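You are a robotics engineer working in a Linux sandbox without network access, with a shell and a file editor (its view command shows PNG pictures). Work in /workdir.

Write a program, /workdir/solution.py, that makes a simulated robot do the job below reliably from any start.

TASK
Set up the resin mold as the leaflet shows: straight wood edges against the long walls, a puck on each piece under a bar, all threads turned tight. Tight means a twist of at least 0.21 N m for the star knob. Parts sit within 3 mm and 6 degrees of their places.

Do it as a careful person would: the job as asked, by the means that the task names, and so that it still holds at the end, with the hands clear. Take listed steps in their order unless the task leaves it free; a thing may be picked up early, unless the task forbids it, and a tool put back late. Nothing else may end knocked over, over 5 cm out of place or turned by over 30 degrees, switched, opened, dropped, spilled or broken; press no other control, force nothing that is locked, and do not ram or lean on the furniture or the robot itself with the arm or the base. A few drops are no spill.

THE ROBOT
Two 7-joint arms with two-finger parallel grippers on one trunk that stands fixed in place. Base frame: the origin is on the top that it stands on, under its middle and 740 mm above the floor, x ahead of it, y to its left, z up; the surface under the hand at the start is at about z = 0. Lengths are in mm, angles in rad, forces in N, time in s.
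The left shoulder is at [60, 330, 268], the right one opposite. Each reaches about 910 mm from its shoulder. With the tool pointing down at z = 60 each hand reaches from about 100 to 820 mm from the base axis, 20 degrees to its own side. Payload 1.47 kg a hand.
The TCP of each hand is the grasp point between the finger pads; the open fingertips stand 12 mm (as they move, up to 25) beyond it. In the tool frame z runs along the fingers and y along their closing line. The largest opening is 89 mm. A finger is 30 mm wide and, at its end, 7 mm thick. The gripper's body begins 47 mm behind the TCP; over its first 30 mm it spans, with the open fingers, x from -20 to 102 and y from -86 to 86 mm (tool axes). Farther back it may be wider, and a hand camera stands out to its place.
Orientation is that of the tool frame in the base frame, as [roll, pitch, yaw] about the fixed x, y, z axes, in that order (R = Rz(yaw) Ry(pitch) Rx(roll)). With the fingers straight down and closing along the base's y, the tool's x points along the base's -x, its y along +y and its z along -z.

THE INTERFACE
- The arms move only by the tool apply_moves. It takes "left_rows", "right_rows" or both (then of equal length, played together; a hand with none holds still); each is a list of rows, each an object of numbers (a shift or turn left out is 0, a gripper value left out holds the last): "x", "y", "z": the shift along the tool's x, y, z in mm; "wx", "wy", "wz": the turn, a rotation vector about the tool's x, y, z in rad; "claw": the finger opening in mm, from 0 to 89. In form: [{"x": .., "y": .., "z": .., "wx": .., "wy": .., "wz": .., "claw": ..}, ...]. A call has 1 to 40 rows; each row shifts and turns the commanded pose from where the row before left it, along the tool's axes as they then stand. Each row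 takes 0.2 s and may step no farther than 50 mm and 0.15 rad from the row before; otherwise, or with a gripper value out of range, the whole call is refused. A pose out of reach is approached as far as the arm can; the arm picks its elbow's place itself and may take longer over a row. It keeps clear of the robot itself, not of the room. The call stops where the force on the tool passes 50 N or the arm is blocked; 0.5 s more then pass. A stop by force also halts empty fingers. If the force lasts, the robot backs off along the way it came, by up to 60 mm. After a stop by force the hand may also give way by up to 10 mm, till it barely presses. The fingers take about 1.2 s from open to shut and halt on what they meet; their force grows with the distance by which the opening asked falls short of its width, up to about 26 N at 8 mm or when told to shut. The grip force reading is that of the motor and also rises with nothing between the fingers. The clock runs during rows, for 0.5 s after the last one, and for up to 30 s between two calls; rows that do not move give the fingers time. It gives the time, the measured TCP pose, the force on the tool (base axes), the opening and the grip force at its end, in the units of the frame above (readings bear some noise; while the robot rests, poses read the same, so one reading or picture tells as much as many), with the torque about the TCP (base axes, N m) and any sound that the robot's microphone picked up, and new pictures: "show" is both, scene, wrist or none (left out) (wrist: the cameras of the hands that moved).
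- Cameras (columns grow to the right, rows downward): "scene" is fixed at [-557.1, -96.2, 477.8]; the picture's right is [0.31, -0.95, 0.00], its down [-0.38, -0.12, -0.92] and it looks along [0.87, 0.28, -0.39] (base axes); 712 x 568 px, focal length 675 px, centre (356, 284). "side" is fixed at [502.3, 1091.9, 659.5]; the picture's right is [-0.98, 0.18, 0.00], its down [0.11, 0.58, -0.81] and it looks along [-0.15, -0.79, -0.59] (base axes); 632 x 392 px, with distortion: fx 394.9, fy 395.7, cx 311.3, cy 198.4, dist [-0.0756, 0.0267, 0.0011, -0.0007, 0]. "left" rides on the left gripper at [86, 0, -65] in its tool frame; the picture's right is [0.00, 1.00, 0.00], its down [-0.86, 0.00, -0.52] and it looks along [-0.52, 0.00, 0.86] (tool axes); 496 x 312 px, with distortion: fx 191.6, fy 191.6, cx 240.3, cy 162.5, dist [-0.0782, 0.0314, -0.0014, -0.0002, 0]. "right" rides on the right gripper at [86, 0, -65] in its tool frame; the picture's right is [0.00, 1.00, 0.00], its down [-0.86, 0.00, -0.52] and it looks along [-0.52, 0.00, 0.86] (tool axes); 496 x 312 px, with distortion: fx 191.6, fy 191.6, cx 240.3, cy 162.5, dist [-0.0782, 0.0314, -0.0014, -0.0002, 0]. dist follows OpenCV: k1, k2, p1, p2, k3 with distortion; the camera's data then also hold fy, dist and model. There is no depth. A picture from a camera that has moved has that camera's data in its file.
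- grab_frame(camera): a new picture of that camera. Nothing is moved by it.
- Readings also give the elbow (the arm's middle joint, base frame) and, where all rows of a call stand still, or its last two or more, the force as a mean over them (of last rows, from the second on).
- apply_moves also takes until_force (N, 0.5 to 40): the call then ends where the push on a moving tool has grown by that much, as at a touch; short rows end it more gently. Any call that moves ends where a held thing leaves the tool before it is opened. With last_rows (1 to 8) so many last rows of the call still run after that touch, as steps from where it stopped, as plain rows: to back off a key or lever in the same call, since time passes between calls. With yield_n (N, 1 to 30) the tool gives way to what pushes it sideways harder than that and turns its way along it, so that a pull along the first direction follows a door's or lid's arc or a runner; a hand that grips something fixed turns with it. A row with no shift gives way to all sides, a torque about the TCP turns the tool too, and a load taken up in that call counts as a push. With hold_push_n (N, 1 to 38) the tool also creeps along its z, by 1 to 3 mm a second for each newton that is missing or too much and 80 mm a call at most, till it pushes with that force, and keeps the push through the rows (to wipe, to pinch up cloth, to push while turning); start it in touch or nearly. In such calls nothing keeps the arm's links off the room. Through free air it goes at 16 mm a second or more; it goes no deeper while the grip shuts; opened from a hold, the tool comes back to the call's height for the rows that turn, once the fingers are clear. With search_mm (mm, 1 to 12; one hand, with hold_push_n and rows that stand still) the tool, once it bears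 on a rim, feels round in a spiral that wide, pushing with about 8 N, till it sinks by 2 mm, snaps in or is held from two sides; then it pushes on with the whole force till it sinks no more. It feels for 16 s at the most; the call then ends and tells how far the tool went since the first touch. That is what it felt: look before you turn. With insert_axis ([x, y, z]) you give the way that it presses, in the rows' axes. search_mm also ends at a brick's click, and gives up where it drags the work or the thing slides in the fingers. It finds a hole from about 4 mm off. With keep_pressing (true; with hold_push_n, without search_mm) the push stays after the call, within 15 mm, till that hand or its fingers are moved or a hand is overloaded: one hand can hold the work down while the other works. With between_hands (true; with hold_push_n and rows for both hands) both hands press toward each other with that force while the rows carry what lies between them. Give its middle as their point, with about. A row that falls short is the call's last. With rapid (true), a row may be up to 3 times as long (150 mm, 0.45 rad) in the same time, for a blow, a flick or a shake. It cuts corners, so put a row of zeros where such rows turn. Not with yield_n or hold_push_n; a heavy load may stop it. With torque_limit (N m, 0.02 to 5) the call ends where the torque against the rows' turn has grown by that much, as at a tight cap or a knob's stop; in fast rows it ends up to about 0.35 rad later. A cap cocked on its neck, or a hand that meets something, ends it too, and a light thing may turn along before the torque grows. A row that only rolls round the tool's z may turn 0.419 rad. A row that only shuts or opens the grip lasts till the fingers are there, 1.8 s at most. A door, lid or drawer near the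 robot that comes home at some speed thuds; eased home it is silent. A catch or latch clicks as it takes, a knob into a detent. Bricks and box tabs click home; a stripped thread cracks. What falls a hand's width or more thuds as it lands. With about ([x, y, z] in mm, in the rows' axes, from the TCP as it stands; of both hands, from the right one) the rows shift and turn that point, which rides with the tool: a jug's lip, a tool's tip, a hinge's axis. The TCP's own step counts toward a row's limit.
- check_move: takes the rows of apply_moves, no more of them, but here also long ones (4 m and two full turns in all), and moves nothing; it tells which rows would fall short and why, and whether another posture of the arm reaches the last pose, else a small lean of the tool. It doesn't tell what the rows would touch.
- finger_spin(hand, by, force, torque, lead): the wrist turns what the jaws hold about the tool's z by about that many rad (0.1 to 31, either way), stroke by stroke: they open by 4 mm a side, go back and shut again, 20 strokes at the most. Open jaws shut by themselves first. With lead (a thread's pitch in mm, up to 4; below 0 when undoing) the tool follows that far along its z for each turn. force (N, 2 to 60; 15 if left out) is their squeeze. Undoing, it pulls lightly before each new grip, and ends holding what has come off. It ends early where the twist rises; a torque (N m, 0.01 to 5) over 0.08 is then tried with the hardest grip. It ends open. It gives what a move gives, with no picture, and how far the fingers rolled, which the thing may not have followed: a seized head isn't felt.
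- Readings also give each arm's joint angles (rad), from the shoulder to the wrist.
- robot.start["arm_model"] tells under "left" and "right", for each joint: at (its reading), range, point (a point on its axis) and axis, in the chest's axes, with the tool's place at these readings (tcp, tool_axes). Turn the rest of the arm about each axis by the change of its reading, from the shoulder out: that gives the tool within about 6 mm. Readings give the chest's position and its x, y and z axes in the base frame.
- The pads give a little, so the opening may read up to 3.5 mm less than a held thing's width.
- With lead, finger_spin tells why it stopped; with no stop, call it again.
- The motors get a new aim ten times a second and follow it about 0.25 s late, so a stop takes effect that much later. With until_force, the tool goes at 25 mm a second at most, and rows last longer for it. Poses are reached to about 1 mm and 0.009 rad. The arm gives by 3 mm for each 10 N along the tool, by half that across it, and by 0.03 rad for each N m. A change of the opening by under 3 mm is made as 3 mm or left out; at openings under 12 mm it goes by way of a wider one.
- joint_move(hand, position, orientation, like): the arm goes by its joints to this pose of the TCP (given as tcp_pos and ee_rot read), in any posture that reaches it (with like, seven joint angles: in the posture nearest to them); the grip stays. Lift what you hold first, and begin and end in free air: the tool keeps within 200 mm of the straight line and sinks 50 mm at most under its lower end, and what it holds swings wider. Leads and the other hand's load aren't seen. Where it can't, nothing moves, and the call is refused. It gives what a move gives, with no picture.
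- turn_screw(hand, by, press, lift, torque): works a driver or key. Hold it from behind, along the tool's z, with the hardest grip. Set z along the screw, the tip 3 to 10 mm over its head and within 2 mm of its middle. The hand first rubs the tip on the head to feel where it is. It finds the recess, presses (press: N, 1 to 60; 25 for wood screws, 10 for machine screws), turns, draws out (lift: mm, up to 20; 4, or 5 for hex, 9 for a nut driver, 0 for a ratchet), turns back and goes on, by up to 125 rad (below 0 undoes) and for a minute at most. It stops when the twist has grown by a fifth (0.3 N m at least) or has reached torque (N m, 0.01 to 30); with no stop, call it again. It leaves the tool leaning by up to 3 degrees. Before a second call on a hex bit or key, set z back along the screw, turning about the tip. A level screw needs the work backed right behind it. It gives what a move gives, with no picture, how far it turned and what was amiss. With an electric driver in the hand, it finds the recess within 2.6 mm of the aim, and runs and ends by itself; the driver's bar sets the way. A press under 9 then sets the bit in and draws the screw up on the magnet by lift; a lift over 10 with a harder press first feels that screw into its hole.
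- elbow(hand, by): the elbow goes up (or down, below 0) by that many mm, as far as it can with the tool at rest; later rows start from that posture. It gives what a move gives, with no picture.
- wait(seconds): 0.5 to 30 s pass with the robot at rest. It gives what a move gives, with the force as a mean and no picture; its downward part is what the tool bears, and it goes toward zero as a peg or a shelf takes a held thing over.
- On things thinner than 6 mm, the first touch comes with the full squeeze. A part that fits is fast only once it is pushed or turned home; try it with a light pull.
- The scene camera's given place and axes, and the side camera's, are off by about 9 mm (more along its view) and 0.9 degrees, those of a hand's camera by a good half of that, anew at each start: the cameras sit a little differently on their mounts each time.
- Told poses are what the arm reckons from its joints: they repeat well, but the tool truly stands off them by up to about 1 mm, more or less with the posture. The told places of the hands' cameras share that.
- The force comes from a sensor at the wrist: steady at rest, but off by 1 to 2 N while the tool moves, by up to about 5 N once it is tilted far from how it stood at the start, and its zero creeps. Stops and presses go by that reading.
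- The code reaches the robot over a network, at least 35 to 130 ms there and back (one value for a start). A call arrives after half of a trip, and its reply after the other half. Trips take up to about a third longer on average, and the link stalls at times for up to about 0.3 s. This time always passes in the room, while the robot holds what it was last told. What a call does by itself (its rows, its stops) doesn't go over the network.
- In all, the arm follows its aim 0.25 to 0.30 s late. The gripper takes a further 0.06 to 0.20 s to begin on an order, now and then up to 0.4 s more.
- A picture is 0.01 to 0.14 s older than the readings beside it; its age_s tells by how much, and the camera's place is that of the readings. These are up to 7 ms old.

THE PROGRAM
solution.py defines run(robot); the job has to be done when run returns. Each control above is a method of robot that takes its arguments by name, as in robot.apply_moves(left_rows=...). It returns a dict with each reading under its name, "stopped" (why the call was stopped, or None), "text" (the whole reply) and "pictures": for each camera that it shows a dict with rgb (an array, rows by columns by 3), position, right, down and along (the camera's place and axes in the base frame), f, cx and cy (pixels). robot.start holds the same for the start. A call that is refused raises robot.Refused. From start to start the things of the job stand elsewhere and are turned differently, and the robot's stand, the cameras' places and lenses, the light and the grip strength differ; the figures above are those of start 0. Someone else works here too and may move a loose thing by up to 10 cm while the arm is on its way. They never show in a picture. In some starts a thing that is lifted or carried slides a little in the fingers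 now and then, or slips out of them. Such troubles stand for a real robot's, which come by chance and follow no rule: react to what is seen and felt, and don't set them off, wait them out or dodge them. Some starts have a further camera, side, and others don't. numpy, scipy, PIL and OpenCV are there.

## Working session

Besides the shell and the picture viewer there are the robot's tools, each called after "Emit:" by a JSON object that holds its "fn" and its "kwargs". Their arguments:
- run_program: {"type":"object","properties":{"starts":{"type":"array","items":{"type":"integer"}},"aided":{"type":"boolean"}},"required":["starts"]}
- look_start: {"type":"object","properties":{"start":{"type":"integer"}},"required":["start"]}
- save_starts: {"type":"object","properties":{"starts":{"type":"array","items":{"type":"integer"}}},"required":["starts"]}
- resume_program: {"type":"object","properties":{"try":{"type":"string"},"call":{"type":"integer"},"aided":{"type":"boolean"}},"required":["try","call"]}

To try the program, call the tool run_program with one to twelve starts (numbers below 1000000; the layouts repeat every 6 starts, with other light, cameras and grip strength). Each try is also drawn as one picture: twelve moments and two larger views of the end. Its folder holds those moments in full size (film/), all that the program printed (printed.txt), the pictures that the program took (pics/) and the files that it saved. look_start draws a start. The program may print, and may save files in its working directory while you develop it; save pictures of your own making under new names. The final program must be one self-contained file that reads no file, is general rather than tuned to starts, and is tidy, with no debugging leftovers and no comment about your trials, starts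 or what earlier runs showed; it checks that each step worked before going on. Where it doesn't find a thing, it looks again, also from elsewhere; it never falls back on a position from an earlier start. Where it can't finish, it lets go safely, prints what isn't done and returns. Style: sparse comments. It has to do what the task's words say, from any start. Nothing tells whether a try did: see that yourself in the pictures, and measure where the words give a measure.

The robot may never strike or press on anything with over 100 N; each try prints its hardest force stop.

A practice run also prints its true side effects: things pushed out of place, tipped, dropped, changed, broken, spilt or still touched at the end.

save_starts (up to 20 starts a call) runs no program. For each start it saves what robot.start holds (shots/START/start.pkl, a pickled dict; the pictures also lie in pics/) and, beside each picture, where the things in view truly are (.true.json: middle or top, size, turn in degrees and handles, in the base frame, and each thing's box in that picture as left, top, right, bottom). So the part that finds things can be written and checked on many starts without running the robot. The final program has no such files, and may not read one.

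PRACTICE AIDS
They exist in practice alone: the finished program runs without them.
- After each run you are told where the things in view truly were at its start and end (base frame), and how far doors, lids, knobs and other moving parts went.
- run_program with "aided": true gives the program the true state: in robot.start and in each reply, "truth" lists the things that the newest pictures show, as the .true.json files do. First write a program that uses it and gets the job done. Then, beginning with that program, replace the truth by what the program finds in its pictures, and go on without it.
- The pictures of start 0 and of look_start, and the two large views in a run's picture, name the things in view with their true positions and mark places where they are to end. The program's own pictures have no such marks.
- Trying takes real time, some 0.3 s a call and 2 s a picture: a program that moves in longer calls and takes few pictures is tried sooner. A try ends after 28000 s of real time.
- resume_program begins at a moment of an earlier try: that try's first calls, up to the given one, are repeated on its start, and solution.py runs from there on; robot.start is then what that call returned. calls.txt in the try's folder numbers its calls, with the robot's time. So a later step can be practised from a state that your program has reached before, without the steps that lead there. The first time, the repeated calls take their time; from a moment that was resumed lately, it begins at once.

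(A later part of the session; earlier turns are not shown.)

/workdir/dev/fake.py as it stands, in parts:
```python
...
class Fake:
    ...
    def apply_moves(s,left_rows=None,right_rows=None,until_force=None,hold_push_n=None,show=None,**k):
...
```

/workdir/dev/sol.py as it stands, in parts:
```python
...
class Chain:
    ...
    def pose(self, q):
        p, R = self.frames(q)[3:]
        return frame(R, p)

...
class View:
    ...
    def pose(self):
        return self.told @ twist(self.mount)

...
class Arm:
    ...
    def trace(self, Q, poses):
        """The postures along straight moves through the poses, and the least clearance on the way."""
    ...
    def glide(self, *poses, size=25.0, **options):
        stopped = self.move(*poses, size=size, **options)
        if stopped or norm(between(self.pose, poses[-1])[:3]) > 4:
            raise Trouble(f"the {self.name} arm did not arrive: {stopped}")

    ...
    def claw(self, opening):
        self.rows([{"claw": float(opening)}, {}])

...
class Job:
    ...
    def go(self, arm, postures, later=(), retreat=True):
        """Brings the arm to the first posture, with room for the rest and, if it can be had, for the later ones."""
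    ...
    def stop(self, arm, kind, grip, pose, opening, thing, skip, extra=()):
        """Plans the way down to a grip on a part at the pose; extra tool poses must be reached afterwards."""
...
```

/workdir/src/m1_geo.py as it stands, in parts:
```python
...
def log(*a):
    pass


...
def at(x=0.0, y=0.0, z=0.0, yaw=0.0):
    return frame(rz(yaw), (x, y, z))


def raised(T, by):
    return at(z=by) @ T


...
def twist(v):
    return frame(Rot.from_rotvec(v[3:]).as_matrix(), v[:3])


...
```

```bash
cd /workdir; sed -n 431,830p src/m6_job.py; cat dev/x_run.py
```

```text
                if leave:
                    tested.append(spot)
                    total = cost + leave.cost + self.onward_cost(part, leave.pose, slots)
                    if total < (best[0] if best else np.inf):
                        best = total, arm, grasp, take, leave
        return best

    def push_plan(self, kind, parts, slots):
        """A way to push one of the parts along the table to where a hand has room to take it."""
        world, hand_gap, shifts = self.world, self.active.hand_gap, []
        turns = np.linspace(0, 2 * np.pi, 4 if kind.ways else 16, endpoint=False)
        for part, turn, length in itertools.product(parts, turns, (30, 60, 90)):
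            heading = yaw_of(part.pose) + turn
            shift = length * rz(heading)[:, 0]
            P = apply(part.pose, kind.skin[:400]) + np.linspace(0, 1, 9)[:, None, None] * shift
            room = np.minimum(world.distance(P, (part,)), world.lookup(world.inset, P, 0)).min(1)
            if room.min() > min(room[0], 6) - 4:
                gain = min(room[-1], 30) + min(world.body_distance(P[-1]).min(), 90) / 2
                shifts.append((gain, part, heading, shift))
        plans = []
        for gain, part, heading, shift in sorted(shifts, key=lambda s: -s[0]):
            options, stroke = [], shift + (PUSH_GAP - 10) * unit(shift)
            for (cost, grip), arm in itertools.product(pushes(part, heading), self.arms):
                way = [at(*stroke * t) @ part.pose @ grip for t in (0, 0.25, 0.5, 0.75, 1)]
                if min(hand_gap(T, 0, (part,)) for T in way) > 2:
                    stop = self.stop(arm, kind, grip, part.pose, 0, part, (part,), [way[-1], raised(way[-1], HOVER)])
                    options += [(cost + stop.cost - gain / 5, arm, grip, stop, stroke)] if stop else []
            if options:
                plans.append(min(options, key=lambda o: o[0]))
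                if self.onward_cost(part, at(*shift) @ part.pose, slots) < np.inf:
                    return plans[-1]
            if len(plans) == 6:
                break
        return min(plans, key=lambda o: o[0], default=None)

    # Handling

    def confirm(self, part, view):
        """Measures a loose part anew; anything unexpected is trouble."""
        kind = part.kind
        T, count = slide_pose([view], kind, part.pose, (8, 4, 2, 2))
        part.sure = shares(view, kind, T)[1] > 0.7 and count >= 10
        if not part.sure:
            raise Trouble(f"the {kind.name} is not where it was")
        part.pose = T
        return T

    def approach(self, arm, grip, opening, stop, later=()):
        """Brings the hand close over a loose part, with the opening given; returns the grip's pose on the part."""
        part = stop.thing
        turn = inv(part.pose) @ stop.pose
        self.go(arm, stop.track, later)
        if arm.opening < OPEN - 4:
            arm.claw(OPEN)
        view = arm.look()
        with arm.at_risk(stop.track[0]):
            T = self.confirm(part, view) @ turn @ grip
        if right_way_round([view], part.kind, part.pose) is not part.pose:
            part.pose = part.pose @ at(yaw=np.pi)
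            raise Trouble(f"the {part.kind.name} lies the other way round")
        arm.claw(opening)
        with arm.at_risk(stop.track[0]):
            if not arm.reaches(above(T, 50), T):
                raise Trouble(f"the {arm.name} hand does not get down to the {part.kind.name}")
            arm.glide(above(T, 50), above(T, 36))
        return T

    def take(self, arm, grasp, stop, later):
        part = stop.thing
        turn = inv(part.pose) @ stop.pose
        self.approach(arm, grasp.pose, grasp.opening, stop, later)
        T = self.confirm(part, arm.look()) @ turn @ grasp.pose
        with arm.at_risk(stop.track[0]):
            if arm.hand_gap(T, grasp.opening, (part,)) < 0:
                raise Trouble(f"there is no room for the fingers beside the {part.kind.name}")
            part.sure = False
            arm.glide(above(T, 28), T, size=4, until_force=6)
            arm.claw(0)
            if not -4.5 < arm.opening - grasp.width < 2.5:
                raise Trouble(f"the {part.kind.name} was not gripped")
        part.pose, part.sure = part.pose @ turn, True
        arm.held, arm.in_hand, arm.grip = part, inv(grasp.pose), arm.opening
        self.way_back = grasp, Stop(0, part.pose, stop.track, None)
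        arm.glide(raised(T, 10), raised(T, clearing(part.kind, part.pose, T)), size=(5, 25))

    def push(self, arm, grip, stop, stroke):
        part = stop.thing
        T = self.approach(arm, grip, 0, stop)
        part.sure = False
        with arm.at_risk(stop.track[0]):
            arm.glide(T, size=4, until_force=6)
            part.pose = at(*stroke) @ part.pose
            arm.glide(at(*stroke) @ T, size=4, until_force=10)
            arm.glide(at(*-8 * unit(stroke)) @ arm.aim)
            arm.rise()
            arm.claw(OPEN)

    def measure_held(self, arm, view):
        """Corrects the held part's pose in the hand: slightly, unless the picture shows that it slid."""
        kind, expected = arm.held.kind, view.tool @ arm.in_hand
        turns = np.r_[1, 1, 1, np.full(3, bool(kind.ways))]
        axes = expected if abs(arm.in_hand[1, 2]) < 0.7 else expected @ frame(kind.rest(Y)[:3, :3], kind.centre)
        T, count = fit_pose([view], kind, expected, turns * [0.5, 0.4, 0.3, 0.002, 0.002, 0.004], (3, 2, 2), "all", axes)
        slid, more = fit_pose([view], kind, expected, turns * [3, 0.5, 3, 0.004, 0.05, 0.008], (12, 6, 3, 2), "all", axes)
        log("held", between(expected, T), count, between(expected, slid), more)
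        moved = more > 1.3 * count + 3 and (kind.ways or norm(between(expected, slid)) > 2)
        arm.in_hand = inv(view.tool) @ (slid if moved else T)

    def measure_mold(self, view):
        """Refits the base and what sits loosely on its studs; tells whether the picture bears that out."""
        world = self.world
        walls = [p for p in world.parts if p.kind in (LONG, BAR) and p.slot is not None]

        def model(y):
            T = world.base @ twist(y[:6])
            poses = [T @ p.slot @ at(dx, dy, 0, turn) for p, (dx, dy, turn) in zip(walls, y[6:].reshape(-1, 3))]
            return [(view, view.pose, pose) for pose in (T, *poses)]

        sigma = [1, 1, 0.5, 0.001, 0.001, 0.01] + [0.4, 0.4, 0.005] * len(walls)
        x, spread, count = robust_fit(model, len(sigma), [BASE] + [p.kind for p in walls], sigma, (6, 3, 2), "top")
        log("base", x[:6], count, spread[:2])
        if count < 40 or spread[:2].max() > 0.93:
            return False
        world.move_base(world.base @ at(x[0], x[1], 0, x[5]))
        for wall, (dx, dy, turn) in zip(walls, x[6:].reshape(-1, 3)):
            wall.pose = world.base @ wall.slot @ at(dx, dy, 0, turn)
        return True

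    def place_of(self, kind, slot):
        """Where a slot is now; cross walls and wood go by the long walls."""
        T = self.world.base @ slot
        if kind not in (CROSS, *WOOD):
            return T
        ends = [apply(p.pose @ inv(p.slot), np.array([slot[0, 3], p.slot[1, 3], 0]))
                for p in self.world.parts if p.kind is LONG]
        left, right = sorted(apply(inv(self.world.base), np.array(ends)).tolist(), key=lambda p: -p[1])
        x, y, _ = np.add(left, right) / 2
        return self.world.base @ at(x, y, 0, (right[0] - left[0]) / 136) @ at(-slot[0, 3]) @ slot

    def leave(self, arm, grasp, stop):
        """Sets the held part down in its slot, or on the table; where it does not go in, feels round for the place."""
        part, slot = arm.held, stop.thing
        kind, fitting = part.kind, slot is not None
        offset = inv(self.world.base @ slot) @ stop.pose if fitting else None
        entry = ENTRY[kind] - stop.pose[2, 3] if fitting else 0
        screwing = kind is KNOB and fitting
        postures = [*stop.track, *(sweep(stop.track[-1]) if screwing else ())]
        self.go(arm, postures)
        for attempt, nudge in enumerate([(0, 0), (0, 0), *circle(1.2, 6), *circle(2.2, 8)], not fitting):
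            view = arm.look()
            self.measure_held(arm, view)
            if fitting and not self.measure_mold(view) and not attempt:
                if self.find_mold([arm]) > 4:
                    raise Trouble("the base was moved")
                self.go(arm, postures)
            goal = self.place_of(kind, slot) @ offset if fitting else stop.pose
            T = goal @ at(*nudge) @ inv(arm.in_hand)
            log("off", between(raised(T, arm.pose[2, 3] - T[2, 3]), arm.pose))
            with arm.at_risk(stop.track[0]):
                if attempt == (not fitting) and not arm.reaches(raised(T, entry + 12), T):
                    raise Trouble(f"the {arm.name} hand does not get down with the {kind.name}")
            arm.move(raised(T, entry + 12), raised(T, entry + 4), size=(5, 2), until_force=6)
            if attempt and self.lower(arm, raised(T, THREAD * screwing)) < (3.5 if screwing else 10):
                break
            if attempt:
                arm.glide(raised(arm.aim, T[2, 3] + entry + 12 - arm.aim[2, 3]), size=8)
        else:
            raise Trouble(f"the {kind.name} did not go in")
        part.pose, part.slot, arm.held = goal, slot, None
        if screwing:
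            self.tighten(arm)
        else:
            arm.claw(grasp.width + 5 if fitting else grasp.opening)
        self.inspect(arm, part, kind not in WOOD)

    def inspect(self, arm, part, finished):
        """Rises from a part that was let go, and measures whether it sits where it should."""
        kind = part.kind
        arm.glide(raised(arm.aim, 10), raised(arm.aim, clearing(kind, part.pose, arm.aim)), size=(5, 25))
        view = arm.look()
        if part.slot is None:
            self.confirm(part, view)
            return
        self.measure_mold(view)
        place, turns = self.place_of(kind, part.slot), bool(kind.ways)
        guess = place if finished else part.pose
        T, count = fit_pose([view], kind, guess, [2, 2, 0, 0, 0, 0.03 * turns], (6, 3, 2))
        high = between(guess, fit_pose([view], kind, guess, [1, 1, 3, 0, 0.03, 0.03 * turns], (6, 3, 2), "all")[0])
        off = between(place, T)
        log("free z", high)
        log("left at", off, count, np.array(shares(view, kind, T)))
        part.sure = kind is KNOB or shares(view, kind, T)[1] > 0.75
        if not part.sure:
            raise Trouble(f"the {kind.name} is not where it was left")
        # Studs and grooves set the place of the rest, provided that they are down.
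        aside = norm(off[:2]) if kind is PUCK else off[1] if kind in WOOD else 0
        error = max(aside, high[2] + abs(high[4]) * kind.half[0] / 2 - 1.5) - 0.4 * part.misfits
        part.done = finished and error < 1.8
        part.pose = place if part.done else T
        if finished and not part.done:
            part.misfits += 1
            log("misfit", error)
            if kind not in (KNOB, *WOOD):
                part.slot = None

    def lower(self, arm, T):
        """Goes down as long as a light push gets it further; tells how far above T it ends."""
        for force in (5, 8, 10):
            drop = arm.aim[2, 3] - T[2, 3]
            marks = [max(drop - 8, 6), 6, -6] if drop > 6 else [-6]
            arm.move(*[raised(arm.aim, h - drop) for h in marks], size=(1.2, 4, 1.5)[-len(marks):], until_force=force)
            left = arm.pose[2, 3] - T[2, 3]
            log("left", left)
            if left < 2 or left > drop - 0.6 or (left < 10 and force > 5):
                break
        return left

    def finish(self, part):
        """Presses a piece of wood against its wall, or takes hold of a knob again to tighten it."""
        kind, mold = part.kind, [p for p in self.world.parts if p.slot is not None]
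        place = self.place_of(kind, part.slot)
        options = [(cost + (arm is not self.active), arm, grip, self.stop(arm, kind, grip, place, OPEN, part, mold))
                   for arm in self.arms for cost, grip in finishing_grips(kind)]
        options = [(cost + stop.cost, arm, grip, stop) for cost, arm, grip, stop in options if stop]
        if not options:
            raise Trouble(f"no hand gets to the {kind.name} on the mold")
        arm, grip, stop = min(options, key=lambda o: o[0])[1:]
        postures = [*stop.track, *(sweep(stop.track[-1]) if kind is KNOB else ())]
        self.go(arm, postures)
        arm.claw(OPEN if kind in WOOD else 45)
        if not self.measure_mold(arm.look()) and self.find_mold([arm]) > 4:
            raise Trouble("the base was moved")
        self.go(arm, postures)
        place = self.place_of(kind, part.slot)
        T = place @ grip
        with arm.at_risk(stop.track[0]):
            if kind is KNOB:
                self.retighten(arm, T)
            else:
                part.sure = False
                self.pinch(arm, T, between(place, part.pose)[1] * place[:3, 1], kind)
        self.inspect(arm, part, True)

    def pinch(self, arm, T, gap, kind):
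        """Sets one finger behind a piece of wood and one outside its wall, and shuts the gap between the two."""
        span = 2 * kind.half[1] + 2 * LONG.half[1]
        start = at(*unit(gap) * max(0, norm(gap) + 3 - (OPEN - span) / 2)) @ T
        arm.glide(raised(start, 55))
        arm.glide(start, size=4, until_force=6)
        arm.move(T, size=2, until_force=10)
        arm.claw(0)
        log("pinch", arm.opening - span, arm.force)
        if not -4.5 < arm.opening - span < 1:
            raise Trouble(f"the {kind.name} does not lie against its wall")
        arm.claw(span + 6)

    def retighten(self, arm, T):
        arm.glide(raised(T, 30))
        arm.glide(T, size=4, until_force=6)
        arm.read(arm.call("finger_spin", hand=arm.name, by=-2, lead=-1.0))
        arm.claw(0)
        self.tighten(arm)

    def tighten(self, arm):
        """Runs the knob down in long strokes of the wrist, then turns it tight."""
        step, way = np.pi / 8, arm.chain.sign[6]
        for _ in range(int(2.5 * THREAD)):
            count = int((2.5 - way * arm.q[6]) / step)
            if count > 0 and arm.rows([{"wz": step}] * count, torque_limit=0.1)["stopped"]:
                break
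            count = int((2.5 + way * arm.q[6]) / step) // 2 * 2
            arm.rows([{"claw": 40.0}, {"z": count / 16}] + [{"wz": -step}] * count + [{"claw": 0.0}, {}])
            log("stroke", arm.pose[:3, 3], arm.q[6], arm.opening, arm.force)
        for _ in range(4):
            reply = arm.read(arm.call("finger_spin", hand=arm.name, by=12, torque=TORQUE, lead=1.0))
            log("spin", arm.pose[:3, 3], reply["stopped"], reply.get("fingers rolled"))
            if "torque asked" in str(reply["stopped"]):
                return
        raise Trouble("the star knob did not get tight")

    def advance(self, kind, slots):
        """Moves one part of the kind onward; those that lie astray come first."""
        parts = [p for p in self.world.parts if p.kind is kind and not p.done]
        for part in parts:
            if not part.sure:
                self.retrieve(part, slots)
            if part.slot is not None:
                return self.finish(part)
        astray = [p for p in parts if p.pose[2, 3] > 5 or not upright(p.pose)]
        groups = [group for group in (astray, [p for p in parts if p not in astray]) if group]
        for group in groups:
            self.ways_in = {}
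            plan = self.direct_plan(kind, group, slots)
            if not plan and any(self.ways_in.values()):
                plan = self.fetch_plan(kind, group, slots)
            if plan:
                arm, grasp, take, leave = plan[1:]
                log(kind.name, arm.name, take.pose[:2, 3].round(), "->", leave.pose[:2, 3].round(), "slot" if leave.thing is not None else "spot",
                      round(grasp.cost, 1), round(take.cost, 1), round(leave.cost, 1), take.track[-1], leave.track[-1], *[grasp.up, grasp.then, grasp.pose[:3, 2], grasp.pose[:3, 3]] * (not grasp.fits))
                self.take(arm, grasp, take, leave.track[[0, -1]])
                return self.leave(arm, grasp, leave)
        plan = any(self.ways_in.values()) and self.push_plan(kind, parts, slots)
        if plan:
            log("push plan", plan[0], plan[1].name, plan[3].pose[:2, 3], plan[4][:2], plan[3].track[-1])
            return self.push(*plan[1:])
        for arm in self.arms:
            arm.shunned.clear()
        for part in parts:
            part.sure = False
        raise Trouble(f"no hand can bring a {kind.name} to its place")

    def retrieve(self, part, slots):
        """Seeks a part all over the table. Wood that lies in its compartment is left there."""
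        self.seek(part, 30)
        if not part.sure:
            raise Trouble(f"a {part.kind.name} was not found")
        for slot in slots if part.kind in WOOD else ():
            if (abs(between(self.place_of(part.kind, slot), part.pose) - [0, 11, 0, 0, 0, 0]) < [5, 14, 5, 0.2, 0.1, 0.15]).all():
                part.slot = slot

    def find_mold(self, arms=None):
        """Seeks the mold about its last place, and tells how far it has moved."""
        world, was = self.world, self.world.base
        view = self.look_at(world.base[:3, 3], 330, arms)
        found = detect([view], BASE, (world.base[:2, 3] - 290, world.base[:2, 3] + 290), lambda P: P[..., 2] < 0, "solid")
        for score, T in found[:1]:
            if T[:2, 0] @ world.base[:2, 0] < 0:
                T = T @ at(yaw=np.pi)
            fits = [fit_pose([view], BASE, guess, [8, 8, 0, 0, 0, 0.05], (8, 4, 2), "top") for guess in (world.base, T)]
            log("mold", score, [f[1] for f in fits], between(world.base, max(fits, key=lambda f: f[1])[0]))
            world.move_base(max(fits, key=lambda f: f[1])[0])
        return norm(between(was, world.base) * [1, 1, 1, 0, 0, 100])

    def recover(self, kind):
        """Puts back what is held, lifts the hand clear, and checks on the mold and on other parts near the hand."""
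        arm = self.active
        if arm.held:
            arm.rise()
            self.leave(arm, *self.way_back)
        near = arm.pose[:2, 3]
        arm.claw(min(OPEN, arm.opening + 5))
        arm.rise()
        arm.claw(OPEN)
        self.find_mold()
        view = self.look_at(near)
        neighbours = [p for p in self.world.parts if p.sure and p.slot is None and norm(p.pose[:2, 3] - near) < 220]
        for part in neighbours:
            seen, matching = shares(view, part.kind, part.pose)
            part.sure = seen < 0.5 or matching > 0.7
        for part in neighbours:
            if not part.sure and part.kind is not kind:
                self.seek(part, 1)

    def open_slots(self, slots):
        return [s for s in slots if not any(p.slot is s and p.done for p in self.world.parts)]

    def work(self):
        troubled = False
        for kind, slots in STEPS:
            for arm in self.arms:
                arm.shunned.clear()
            for _ in range(4 * len(slots) + 8):
                if not self.open_slots(slots):
                    break
                try:
                    if troubled:
                        self.recover(kind)
                    troubled = False
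                    log("@")
                    self.advance(kind, self.open_slots(slots))
                except (Trouble, ValueError) as trouble:
                    log("trouble", trouble)
                    print(f"Trying again: {trouble}")
                    troubled = True
            if self.open_slots(slots):
                raise Trouble(f"a {kind.name} could not be fitted")

    def let_go(self):
        """Sets down what is still held, right where it is, and takes the hand clear."""
        arm = self.active
        if arm.held:
            arm.move(raised(arm.aim, -arm.held.kind.span(arm.aim @ arm.in_hand)[0] - 5), size=4, until_force=5)
            arm.held = None
        arm.claw(min(OPEN, arm.opening + 5))
        arm.rise()


def run(robot):
    job = Job(robot)
    try:
        job.survey()
        job.work()
    except (Trouble, ValueError) as trouble:
        print(f"Stopped: {trouble}")
    try:
        job.let_go()
    except Trouble as trouble:
        print(f"The hand may not be clear: {trouble}")
    missing = [f"{len(job.open_slots(slots))} x {kind.name}" for kind, slots in STEPS if job.open_slots(slots)]
    print("Not done: " + ", ".join(missing) if missing else "The mold is set up.")
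_run,_Job=run,Job
def run(robot):
    import sys; sys.path.insert(0,'/workdir/dev')
    from rec import Rec
    import state
    resumed=robot.start['time_s']>0
    robot=Rec(robot); G=globals()
    def say(*a):
        robot.say(*a)
        if a[0]=='@': state.dump(robot.job,G,f'state{robot.n}.pkl')
        if a[0]=='@' and not robot.w.get('told'):
            robot.w['told']=1; robot.say([(p.kind.name,*p.pose[:2,3].round().tolist()) for p in robot.job.world.parts],*[a.mount for a in robot.job.arms])
    def make(r):
        G['Job']=_Job
        if resumed:
            job=state.load(G,r,open('/workdir/dev/resume.txt').read().strip()); _Job.survey=lambda s:None; job.grasps={k:grasps(k) for k in GRIPS}; job.ways_in={}
            for a in job.arms: a.read(r.start)
        else: job=_Job(r)
        r.job=job; return job
    G['log']=say; G['Job']=make
    try: _run(robot)
    finally: robot.save(); print('calls',robot.n,'time',round(robot.t))
```

```bash
cd /workdir; cat dev/rec.py dev/state.py tools/build.py; cat dev/x_one.py; cat tools/tr.py; free -m; df -h /workdir | tail -1
```

```text
import pickle, time, traceback
class Rec:
    """Dev wrapper: logs calls, keeps pictures."""
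    def __init__(s, robot):
        s._r=robot; s.Refused=robot.Refused; s.start=dict(robot.start); s.log=[]; s.pics=[]; s.w={}; s.n=0
        if 'arm_model' not in s.start: s.start['arm_model']=pickle.load(open('/workdir/shots/0/start.pkl','rb'))['arm_model']
        s.t=s.start['time_s']; s.note(s.start); s.f=open('trace.txt','w')
    job=None; g=None
    def say(s,*a):
        import numpy as np
        def f(x):
            if isinstance(x,np.ndarray):
                if x.shape==(6,): return '['+' '.join(f'{v:.1f}' for v in x[:3])+'|'+' '.join(f'{v*1e3:.0f}' for v in x[3:])+']'
                return '['+' '.join(f'{v:.4g}' for v in x.round(2).ravel())+']'
            return f'{x:.2f}' if isinstance(x,float) else str(x)
        s.g=s.g or open('log.txt','w')
        print(f'c{s.n} p{len(s.pics)-1}',*map(f,a),file=s.g,flush=True)
    def ctx(s):
        j=s.job
        if j is None: return None
        return dict(mount={a.name:a.mount.copy() for a in j.arms},green={a.name:a.green.copy() for a in j.arms},held={a.name:a.held and (a.held.kind.name,a.in_hand.copy()) for a in j.arms},
                    base=j.world.base,parts=[(p.kind.name,p.pose.copy(),p.slot) for p in j.world.parts],call=s.n+1,stack=[f.name for f in traceback.extract_stack()[-10:-4]])
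    def note(s,r):
        s.t=r.get('time_s',s.t)
        for h in ('left','right'):
            if h+'_gripper_width' in r: s.w[h]=r[h+'_gripper_width']
            if h in (r.get('pictures') or {}): s.pics.append((h,r['pictures'][h],s.w.get(h,89),s.t,s.ctx()))
        if r.get('truth'): s.truth=r['truth']
    def __getattr__(s,name):
        def call(**k):
            t=time.time()
            try: r=getattr(s._r,name)(**k)
            except s.Refused as e:
                s.n+=1; print(s.n,'REFUSED',name,{a:b for a,b in k.items() if 'rows' not in a},e,file=s.f,flush=True); raise
            s.note(r); s.n+=1; s.last=r
            h=k.get('hand') or k.get('camera') or ('left' if 'left_rows' in k else 'right' if 'right_rows' in k else '')
            opt={a:(len(b) if 'rows' in a and isinstance(b,list) else b) for a,b in k.items() if a not in('hand','position','orientation','like','camera')}
            line=f"{s.n} t={s.t:.1f} {name} {h} {opt} real={time.time()-t:.1f}"
            if h and h+'_tcp_pos' in r: line+=f" p={r[h+'_tcp_pos']} F={r[h+'_wrist_force']} T={r[h+'_torque']} w={r[h+'_gripper_width']} g={r[h+'_finger_force']} q={[round(v,2) for v in r[h+'_joint angles']]}"
            if 'like' in k: line+=f" like={[round(v,2) for v in k['like']]}"
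            if r.get('stopped'): line+=f" STOP {r['stopped']}"
            if 'leant' in r.get('text','') or 'short' in r.get('text','') or name in('finger_spin',) or 'search_mm' in k or 'sound' in r.get('text','') or 'heard' in r.get('text',''): line+=' TEXT '+' | '.join(l for l in r['text'].splitlines() if not l.startswith(('left_','right_','chest','time_s')))
            print(line,file=s.f,flush=True)
            return r
        return call
    def save(s): pickle.dump(s.pics,open('pics.pkl','wb'))
import pickle
def table(G,robot):
    t={k:v for k,v in G.items() if (isinstance(v,type) and v.__module__==G['__name__'] and k[0]!='_') or type(v).__name__=='Kind'}
    t['robot']=robot
    for i,(k,slots) in enumerate(G['STEPS']):
        for j,s in enumerate(slots): t[f's{i}{j}']=s
    return t
def dump(job,G,path):
    ids={id(v):k for k,v in table(G,job.robot).items()}
    class P(pickle.Pickler):
        def persistent_id(s,o): return ids.get(id(o))
    views,job.views=job.views,[]
    with open(path,'wb') as f: P(f).dump(job)
    job.views=views
def load(G,robot,path):
    t=table(G,robot)
    class U(pickle.Unpickler):
        def persistent_load(s,k): return t[k]
    return U(open(path,'rb')).load()
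import glob,sys
# build.py [extra files appended]; writes solution.py and dev/sol.py (library without extras)
src=''.join(open(f).read() for f in sorted(glob.glob('/workdir/src/m*.py')))
open('/workdir/dev/sol.py','w').write(src)
open('/workdir/solution.py','w').write(src+''.join('\n\n'+open(f).read() for f in sys.argv[1:]))
print(src.count('\n'),'lines')
_adv=Job.advance
def advance(self,kind,slots,n=[0]):
    n[0]+=1
    if n[0]>int(open('/workdir/dev/limit.txt').read()): raise KeyboardInterrupt
    return _adv(self,kind,slots)
Job.advance=advance
_run0=run
def run(robot):
    try: _run0(robot)
    except KeyboardInterrupt: pass
import sys,re
# tr.py RUN a b : compact trace lines
L=open(f'/workdir/runs/{sys.argv[1]}/trace.txt').read().splitlines()[int(sys.argv[2])-1:int(sys.argv[3])]
for l in L:
    l=re.sub(r'real=[\d.]+ | T=\[[^\]]*\]| like=\[[^\]]*\]| g=[\d.-]+','',l)
    if len(sys.argv)<5: l=re.sub(r' q=\[[^\]]*\]','',l)
    for a,b in (('apply_moves','am'),('joint_move','jm'),("'right_rows': ",''),("'left_rows': ",''),("'show': 'wrist'",'pic'),("'until_force': ",'uf'),(', ',','),('stopped in row','row'),('the force on the tool changed by as much as was asked','force')): l=l.replace(a,b)
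    print(l[:170])
               total        used        free      shared  buff/cache   available
Mem:            3984         360        2628          13        1228        3624
Swap:              0           0           0
/dev/vda        252G  9.9G   72G  13% /
```

```bash
cd /workdir; cat > dev/x_drop.py <<'EOF'
# practice only: lets go of some parts on purpose, so that finding and righting them gets exercised
import os
_PLAN={0:{'long wall':(1,'x',0.5),'puck':(2,'y',0.5)},
       1:{'cross wall':(1,'x',0.6),'maple piece':(1,'x',0.9)},
       2:{'walnut piece':(1,'x',0.9),'star knob':(1,'y',0.4)},
       3:{'cross wall':(2,'x',0.6),'clamp bar':(1,'x',0.8)},
       4:{'puck':(1,'x',0.9),'star knob':(2,'over',0),'walnut piece':(2,'over',0)},
       5:{'long wall':(2,'x',0.6),'cross wall':(3,'over',0),'puck':(3,'over',0)}}
_plan=_PLAN[int(os.getcwd().split('start')[-1])%6]
_count=Counter()
_leave=Job.leave
def leave(self,arm,grasp,stop):
    kind=arm.held.kind
    _count[kind.name]+=1
    n,how,angle=_plan.get(kind.name,(0,0,0))
    if n==_count[kind.name]:
        if how=='over':
            self.go(arm,[*stop.track])
            ways=[[at(*s)@arm.aim] for s in ((20,15,10),(-20,15,10),(0,0,10))]
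        else:
            ways=[[raised(arm.aim,35),raised(arm.aim,35)@twist(np.r_[0,0,0,s*angle*f*(X if how=='x' else Y)])] for f in (1,0.7,0.4,0) for s in (1,-1)]
        for way in ways:
            track,gap=arm.trace(arm.q[None],[arm.aim,*way])
            if gap[0]>15 and arm.gap(track[:,0],True,True).min()>12:
                arm.glide(*way); break
        log('LETTING GO',kind.name,(arm.pose@arm.in_hand)[:3,3],(arm.pose@arm.in_hand)[2,:3])
        self.robot.apply_moves(**{arm.name+'_rows':[{'claw':min(89.,arm.opening+25)},{},{}]})
        arm.claw(0)
    return _leave(self,arm,grasp,stop)
Job.leave=leave
EOF
python tools/build.py dev/x_run.py dev/x_drop.py
```

```text
2079 lines
```

Emit:
{"fn": "run_program", "kwargs": {"starts": [0,1,2,3,4,5]}}

```text
start 0: the program ran to its end; ended at 2140 s after 998 calls; force stops 0; side effects: none; picture: runs/029_start0/film.png
truly, at the start (base frame, mm): mold base middle [388.0, 201.0, 40.0], turned -129.0 degrees; long wall middle [524.0, 534.0, 20.0], turned -112.0 degrees; long wall middle [573.0, 453.0, 20.0], turned -135.0 degrees; cross wall middle [576.0, 360.0, 20.0], turned -60.0 degrees; cross wall middle [615.0, 318.0, 20.0], turned -57.0 degrees; cross wall middle [772.0, 396.0, 20.0], turned -14.0 degrees; walnut piece middle [139.0, 281.0, 12.0], turned -133.0 degrees; red puck middle [289.0, -127.0, 8.0], turned -123.0 degrees; walnut piece middle [80.0, 147.0, 12.0], turned -121.0 degrees; red puck middle [46.0, -141.0, 8.0], turned -111.0 degrees; maple piece middle [186.0, 60.0, 12.0], turned -142.0 degrees; red puck middle [228.0, -180.0, 8.0], turned -120.0 degrees; maple piece middle [89.0, -43.0, 12.0], turned -138.0 degrees; red puck middle [306.0, -202.0, 8.0],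 turned -142.0 degrees; clamp bar middle [237.0, -8.0, 5.0], turned -51.0 degrees; clamp bar middle [273.0, -42.0, 5.0], turned -45.0 degrees
truly, at the end (base frame, mm): mold base middle [386.0, 203.0, 40.0], turned -129.0 degrees; long wall middle [438.0, 161.0, 35.0], turned 52.0 degrees; long wall middle [332.0, 246.0, 35.0], turned -129.0 degrees; cross wall middle [455.0, 291.0, 35.0], turned -129.0 degrees; cross wall middle [386.0, 203.0, 35.0], turned -129.0 degrees; cross wall middle [315.0, 116.0, 35.0], turned -129.0 degrees; walnut piece middle [391.0, 270.0, 27.0], turned -129.0 degrees; red puck middle [381.0, 135.0, 47.0], turned -102.0 degrees; walnut piece middle [321.0, 182.0, 27.0], turned -129.0 degrees; red puck middle [451.0, 222.0, 47.0], turned 30.0 degrees; maple piece middle [379.0, 135.0, 27.0], turned 51.0 degrees; red puck middle [319.0, 185.0, 47.0], turned -159.0 degrees; maple piece middle [449.0, 223.0, 27.0], turned 52.0 degrees; red puck middle [389.0, 272.0, 47.0], turned 95.0 degrees; clamp bar middle [421.0, 247.0, 60.0], turned -128.0 degrees; clamp bar middle [351.0, 159.0, 60.0], turned 51.0 degrees
Trying again: the long wall slipped out
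Trying again: the long wall did not go in
Trying again: the maple piece is not where it was
Trying again: the puck slipped out
Trying again: the left arm finds no free way
Trying again: a puck was not found
Trying again: the left arm finds no free way
The mold is set up.
calls 998 time 2140

start 1: the program ran to its end; ended at 1631 s after 724 calls; force stops 0; side effects: none; picture: runs/029_start1/film.png
truly, at the start (base frame, mm): mold base middle [384.0, 144.0, 40.0], turned -139.0 degrees; long wall middle [470.0, 461.0, 20.0], turned -103.0 degrees; long wall middle [576.0, 396.0, 20.0], turned -131.0 degrees; cross wall middle [567.0, 288.0, 20.0], turned -31.0 degrees; cross wall middle [611.0, 233.0, 20.0], turned -38.0 degrees; cross wall middle [765.0, 348.0, 20.0], turned -21.0 degrees; walnut piece middle [92.0, 153.0, 12.0], turned -150.0 degrees; red puck middle [253.0, -223.0, 8.0], turned -141.0 degrees; walnut piece middle [143.0, 53.0, 12.0], turned -167.0 degrees; red puck middle [114.0, -189.0, 8.0], turned -150.0 degrees; maple piece middle [200.0, -10.0, 12.0], turned -134.0 degrees; red puck middle [328.0, -230.0, 8.0], turned -121.0 degrees; maple piece middle [69.0, -112.0, 12.0], turned -131.0 degrees; red puck middle [136.0, -280.0, 8.0], turned -151.0 degrees; clamp bar middle [227.0, -69.0, 5.0], turned -45.0 degrees; clamp bar middle [262.0, -118.0, 5.0], turned -47.0 degrees
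truly, at the end (base frame, mm): mold base middle [384.0, 145.0, 40.0], turned -139.0 degrees; long wall middle [428.0, 95.0, 35.0], turned 41.0 degrees; long wall middle [339.0, 197.0, 35.0], turned -139.0 degrees; cross wall middle [469.0, 220.0, 35.0], turned -139.0 degrees; cross wall middle [384.0, 145.0, 35.0], turned -139.0 degrees; cross wall middle [299.0, 72.0, 35.0], turned 41.0 degrees; walnut piece middle [316.0, 137.0, 27.0], turned -139.0 degrees; red puck middle [316.0, 140.0, 47.0], turned 109.0 degrees; walnut piece middle [401.0, 210.0, 27.0], turned -139.0 degrees; red puck middle [368.0, 78.0, 47.0], turned -140.0 degrees; maple piece middle [365.0, 80.0, 27.0], turned 41.0 degrees; red puck middle [453.0, 152.0, 47.0], turned -141.0 degrees; maple piece middle [450.0, 154.0, 27.0], turned 41.0 degrees; red puck middle [401.0, 212.0, 47.0], turned 99.0 degrees; clamp bar middle [427.0, 182.0, 60.0], turned 41.0 degrees; clamp bar middle [342.0, 109.0, 60.0], turned 41.0 degrees
Trying again: the cross wall slipped out
Trying again: the maple piece slipped out
The mold is set up.
calls 724 time 1630

start 2: the program ran to its end; ended at 1874 s after 915 calls; force stops 0; side effects: none; picture: runs/029_start2/film.png
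truly, at the start (base frame, mm): mold base middle [371.0, 217.0, 40.0], turned -137.0 degrees; long wall middle [525.0, 508.0, 20.0], turned -150.0 degrees; long wall middle [598.0, 484.0, 20.0], turned -134.0 degrees; cross wall middle [554.0, 381.0, 20.0], turned -46.0 degrees; cross wall middle [629.0, 331.0, 20.0], turned -54.0 degrees; cross wall middle [706.0, 505.0, 20.0], turned -49.0 degrees; walnut piece middle [137.0, 189.0, 12.0], turned -133.0 degrees; red puck middle [297.0, -109.0, 8.0], turned -169.0 degrees; walnut piece middle [33.0, 186.0, 12.0], turned -120.0 degrees; red puck middle [106.0, -127.0, 8.0], turned -166.0 degrees; maple piece middle [187.0, 61.0, 12.0], turned -134.0 degrees; red puck middle [272.0, -153.0, 8.0], turned -133.0 degrees; maple piece middle [83.0, -69.0, 12.0], turned -132.0 degrees; red puck middle [189.0, -144.0, 8.0], turned -160.0 degrees; clamp bar middle [247.0, -8.0, 5.0], turned -47.0 degrees; clamp bar middle [273.0, -42.0, 5.0], turned -45.0 degrees
truly, at the end (base frame, mm): mold base middle [371.0, 217.0, 40.0], turned -138.0 degrees; long wall middle [325.0, 268.0, 35.0], turned -138.0 degrees; long wall middle [416.0, 167.0, 35.0], turned 42.0 degrees; cross wall middle [454.0, 293.0, 35.0], turned 42.0 degrees; cross wall middle [371.0, 216.0, 35.0], turned -138.0 degrees; cross wall middle [287.0, 141.0, 35.0], turned -138.0 degrees; walnut piece middle [387.0, 282.0, 27.0], turned -138.0 degrees; red puck middle [302.0, 209.0, 47.0], turned -6.0 degrees; walnut piece middle [303.0, 206.0, 27.0], turned -138.0 degrees; red puck middle [439.0, 225.0, 47.0], turned 176.0 degrees; maple piece middle [354.0, 151.0, 27.0], turned 42.0 degrees; red puck middle [357.0, 149.0, 47.0], turned 51.0 degrees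; maple piece middle [437.0, 227.0, 27.0], turned 42.0 degrees; red puck middle [385.0, 285.0, 47.0], turned 63.0 degrees; clamp bar middle [413.0, 254.0, 60.0], turned 42.0 degrees; clamp bar middle [330.0, 179.0, 60.0], turned 43.0 degrees
Trying again: the cross wall slipped out
Trying again: the walnut piece slipped out
Trying again: the right arm cannot go on: it found no way there; nothing moved
Trying again: the right arm cannot go on: it found no way there; nothing moved
Trying again: the right arm cannot go on: it found no way there; nothing moved
Trying again: the right arm cannot go on: it found no way there; nothing moved
Trying again: the right arm was stopped: stopped (right hand): the arm was blocked; the commanded pose is now the measured one
Trying again: the maple piece slipped out
Trying again: the star knob slipped out
The mold is set up.
calls 915 time 1874

start 3: the program ran to its end; ended at 1907 s after 874 calls; force stops 0; side effects: none; picture: runs/029_start3/film.png
truly, at the start (base frame, mm): mold base middle [440.0, -156.0, 40.0], turned -40.0 degrees; long wall middle [119.0, -5.0, 20.0], turned -50.0 degrees; long wall middle [159.0, 48.0, 20.0], turned -49.0 degrees; cross wall middle [271.0, 5.0, 20.0], turned 45.0 degrees; cross wall middle [267.0, 59.0, 20.0], turned 42.0 degrees; cross wall middle [159.0, 116.0, 20.0], turned 50.0 degrees; walnut piece middle [432.0, -466.0, 12.0], turned -46.0 degrees; red puck middle [804.0, -346.0, 8.0], turned -61.0 degrees; walnut piece middle [616.0, -542.0, 12.0], turned -7.0 degrees; red puck middle [785.0, -500.0, 8.0], turned -17.0 degrees; maple piece middle [563.0, -375.0, 12.0], turned -45.0 degrees; red puck middle [730.0, -431.0, 8.0], turned -10.0 degrees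; maple piece middle [664.0, -462.0, 12.0], turned -49.0 degrees; red puck middle [868.0, -420.0, 8.0], turned -33.0 degrees; clamp bar middle [647.0, -344.0, 5.0], turned 35.0 degrees; clamp bar middle [691.0, -285.0, 5.0], turned 48.0 degrees
truly, at the end (base frame, mm): mold base middle [439.0, -155.0, 40.0], turned -40.0 degrees; long wall middle [482.0, -103.0, 35.0], turned 140.0 degrees; long wall middle [394.0, -207.0, 35.0], turned 140.0 degrees; cross wall middle [524.0, -228.0, 35.0], turned -40.0 degrees; cross wall middle [438.0, -156.0, 35.0], turned -40.0 degrees; cross wall middle [353.0, -83.0, 35.0], turned 140.0 degrees; walnut piece middle [371.0, -148.0, 27.0], turned -40.0 degrees; red puck middle [507.0, -161.0, 47.0], turned -11.0 degrees; walnut piece middle [458.0, -220.0, 27.0], turned -41.0 degrees; red puck middle [455.0, -222.0, 47.0], turned -147.0 degrees; maple piece middle [506.0, -164.0, 27.0], turned 140.0 degrees; red puck middle [422.0, -89.0, 47.0], turned 40.0 degrees; maple piece middle [420.0, -91.0, 27.0], turned 140.0 degrees; red puck middle [370.0, -149.0, 47.0], turned -164.0 degrees; clamp bar middle [396.0, -118.0, 60.0], turned 140.0 degrees; clamp bar middle [482.0, -191.0, 60.0], turned 140.0 degrees
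Trying again: the long wall slipped out
Trying again: the right arm finds no free way
Trying again: the cross wall slipped out
Trying again: the cross wall slipped out
Trying again: the cross wall slipped out
Trying again: the walnut piece did not go in
Trying again: the clamp bar slipped out
The mold is set up.
calls 874 time 1907

start 4: the program ran to its end; ended at 1589 s after 690 calls; force stops 0; side effects: none; picture: runs/029_start4/film.png
truly, at the start (base frame, mm): mold base middle [374.0, 197.0, 40.0], turned -134.0 degrees; long wall middle [498.0, 518.0, 20.0], turned -154.0 degrees; long wall middle [590.0, 477.0, 20.0], turned -133.0 degrees; cross wall middle [556.0, 374.0, 20.0], turned -43.0 degrees; cross wall middle [655.0, 332.0, 20.0], turned -60.0 degrees; cross wall middle [744.0, 455.0, 20.0], turned -61.0 degrees; walnut piece middle [143.0, 178.0, 12.0], turned -155.0 degrees; red puck middle [203.0, -180.0, 8.0], turned -119.0 degrees; walnut piece middle [24.0, 116.0, 12.0], turned -137.0 degrees; red puck middle [26.0, -94.0, 8.0], turned -157.0 degrees; maple piece middle [213.0, 59.0, 12.0], turned -134.0 degrees; red puck middle [324.0, -125.0, 8.0], turned -111.0 degrees; maple piece middle [101.0, -29.0, 12.0], turned -133.0 degrees; red puck middle [77.0, -146.0, 8.0], turned -106.0 degrees; clamp bar middle [229.0, -12.0, 5.0], turned -36.0 degrees; clamp bar middle [280.0, -64.0, 5.0], turned -44.0 degrees
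truly, at the end (base frame, mm): mold base middle [372.0, 197.0, 40.0], turned -134.0 degrees; long wall middle [322.0, 244.0, 35.0], turned -134.0 degrees; long wall middle [421.0, 150.0, 35.0], turned 46.0 degrees; cross wall middle [449.0, 278.0, 35.0], turned -134.0 degrees; cross wall middle [372.0, 196.0, 35.0], turned -134.0 degrees; cross wall middle [294.0, 116.0, 35.0], turned -134.0 degrees; walnut piece middle [305.0, 181.0, 27.0], turned -135.0 degrees; red puck middle [440.0, 209.0, 47.0], turned -103.0 degrees; walnut piece middle [383.0, 263.0, 27.0], turned -134.0 degrees; red puck middle [304.0, 184.0, 47.0], turned -171.0 degrees; maple piece middle [437.0, 211.0, 27.0], turned 46.0 degrees; red puck middle [382.0, 266.0, 47.0], turned 55.0 degrees; maple piece middle [359.0, 129.0, 27.0], turned 46.0 degrees; red puck middle [362.0, 128.0, 47.0], turned 160.0 degrees; clamp bar middle [411.0, 237.0, 60.0], turned 46.0 degrees; clamp bar middle [334.0, 156.0, 60.0], turned -134.0 degrees
Trying again: the walnut piece slipped out
Trying again: the puck slipped out
Trying again: the star knob slipped out
Trying again: no hand can bring a star knob to its place
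The mold is set up.
calls 690 time 1589

start 5: the program ran to its end; ended at 1580 s after 729 calls; force stops 0; side effects: none; picture: runs/029_start5/film.png
truly, at the start (base frame, mm): mold base middle [380.0, 162.0, 40.0], turned -133.0 degrees; long wall middle [518.0, 485.0, 20.0], turned -118.0 degrees; long wall middle [581.0, 412.0, 20.0], turned -137.0 degrees; cross wall middle [567.0, 301.0, 20.0], turned -37.0 degrees; cross wall middle [579.0, 166.0, 20.0], turned -57.0 degrees; cross wall middle [694.0, 309.0, 20.0], turned -62.0 degrees; walnut piece middle [81.0, 147.0, 12.0], turned -117.0 degrees; red puck middle [161.0, -155.0, 8.0], turned -140.0 degrees; walnut piece middle [146.0, 39.0, 12.0], turned -147.0 degrees; red puck middle [96.0, -212.0, 8.0], turned -113.0 degrees; maple piece middle [224.0, 13.0, 12.0], turned -142.0 degrees; red puck middle [263.0, -261.0, 8.0], turned -102.0 degrees; maple piece middle [77.0, -117.0, 12.0], turned -120.0 degrees; red puck middle [206.0, -283.0, 8.0], turned -113.0 degrees; clamp bar middle [242.0, -68.0, 5.0], turned -37.0 degrees; clamp bar middle [346.0, -83.0, 5.0], turned -50.0 degrees
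truly, at the end (base frame, mm): mold base middle [380.0, 162.0, 40.0], turned -133.0 degrees; long wall middle [430.0, 116.0, 35.0], turned 47.0 degrees; long wall middle [330.0, 209.0, 35.0], turned 47.0 degrees; cross wall middle [457.0, 245.0, 35.0], turned 47.0 degrees; cross wall middle [381.0, 162.0, 35.0], turned -133.0 degrees; cross wall middle [304.0, 80.0, 35.0], turned -133.0 degrees; walnut piece middle [314.0, 146.0, 27.0], turned -133.0 degrees; red puck middle [372.0, 92.0, 47.0], turned 178.0 degrees; walnut piece middle [391.0, 229.0, 27.0], turned -133.0 degrees; red puck middle [313.0, 148.0, 47.0], turned 85.0 degrees; maple piece middle [369.0, 95.0, 27.0], turned 47.0 degrees; red puck middle [448.0, 175.0, 47.0], turned 94.0 degrees; maple piece middle [445.0, 177.0, 27.0], turned 47.0 degrees; red puck middle [390.0, 229.0, 47.0], turned 77.0 degrees; clamp bar middle [419.0, 203.0, 60.0], turned -133.0 degrees; clamp bar middle [342.0, 121.0, 60.0], turned 47.0 degrees
Trying again: the long wall slipped out
Trying again: the cross wall slipped out
Trying again: the puck slipped out
Trying again: the puck is not where it was
The mold is set up.
calls 729 time 1580
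```

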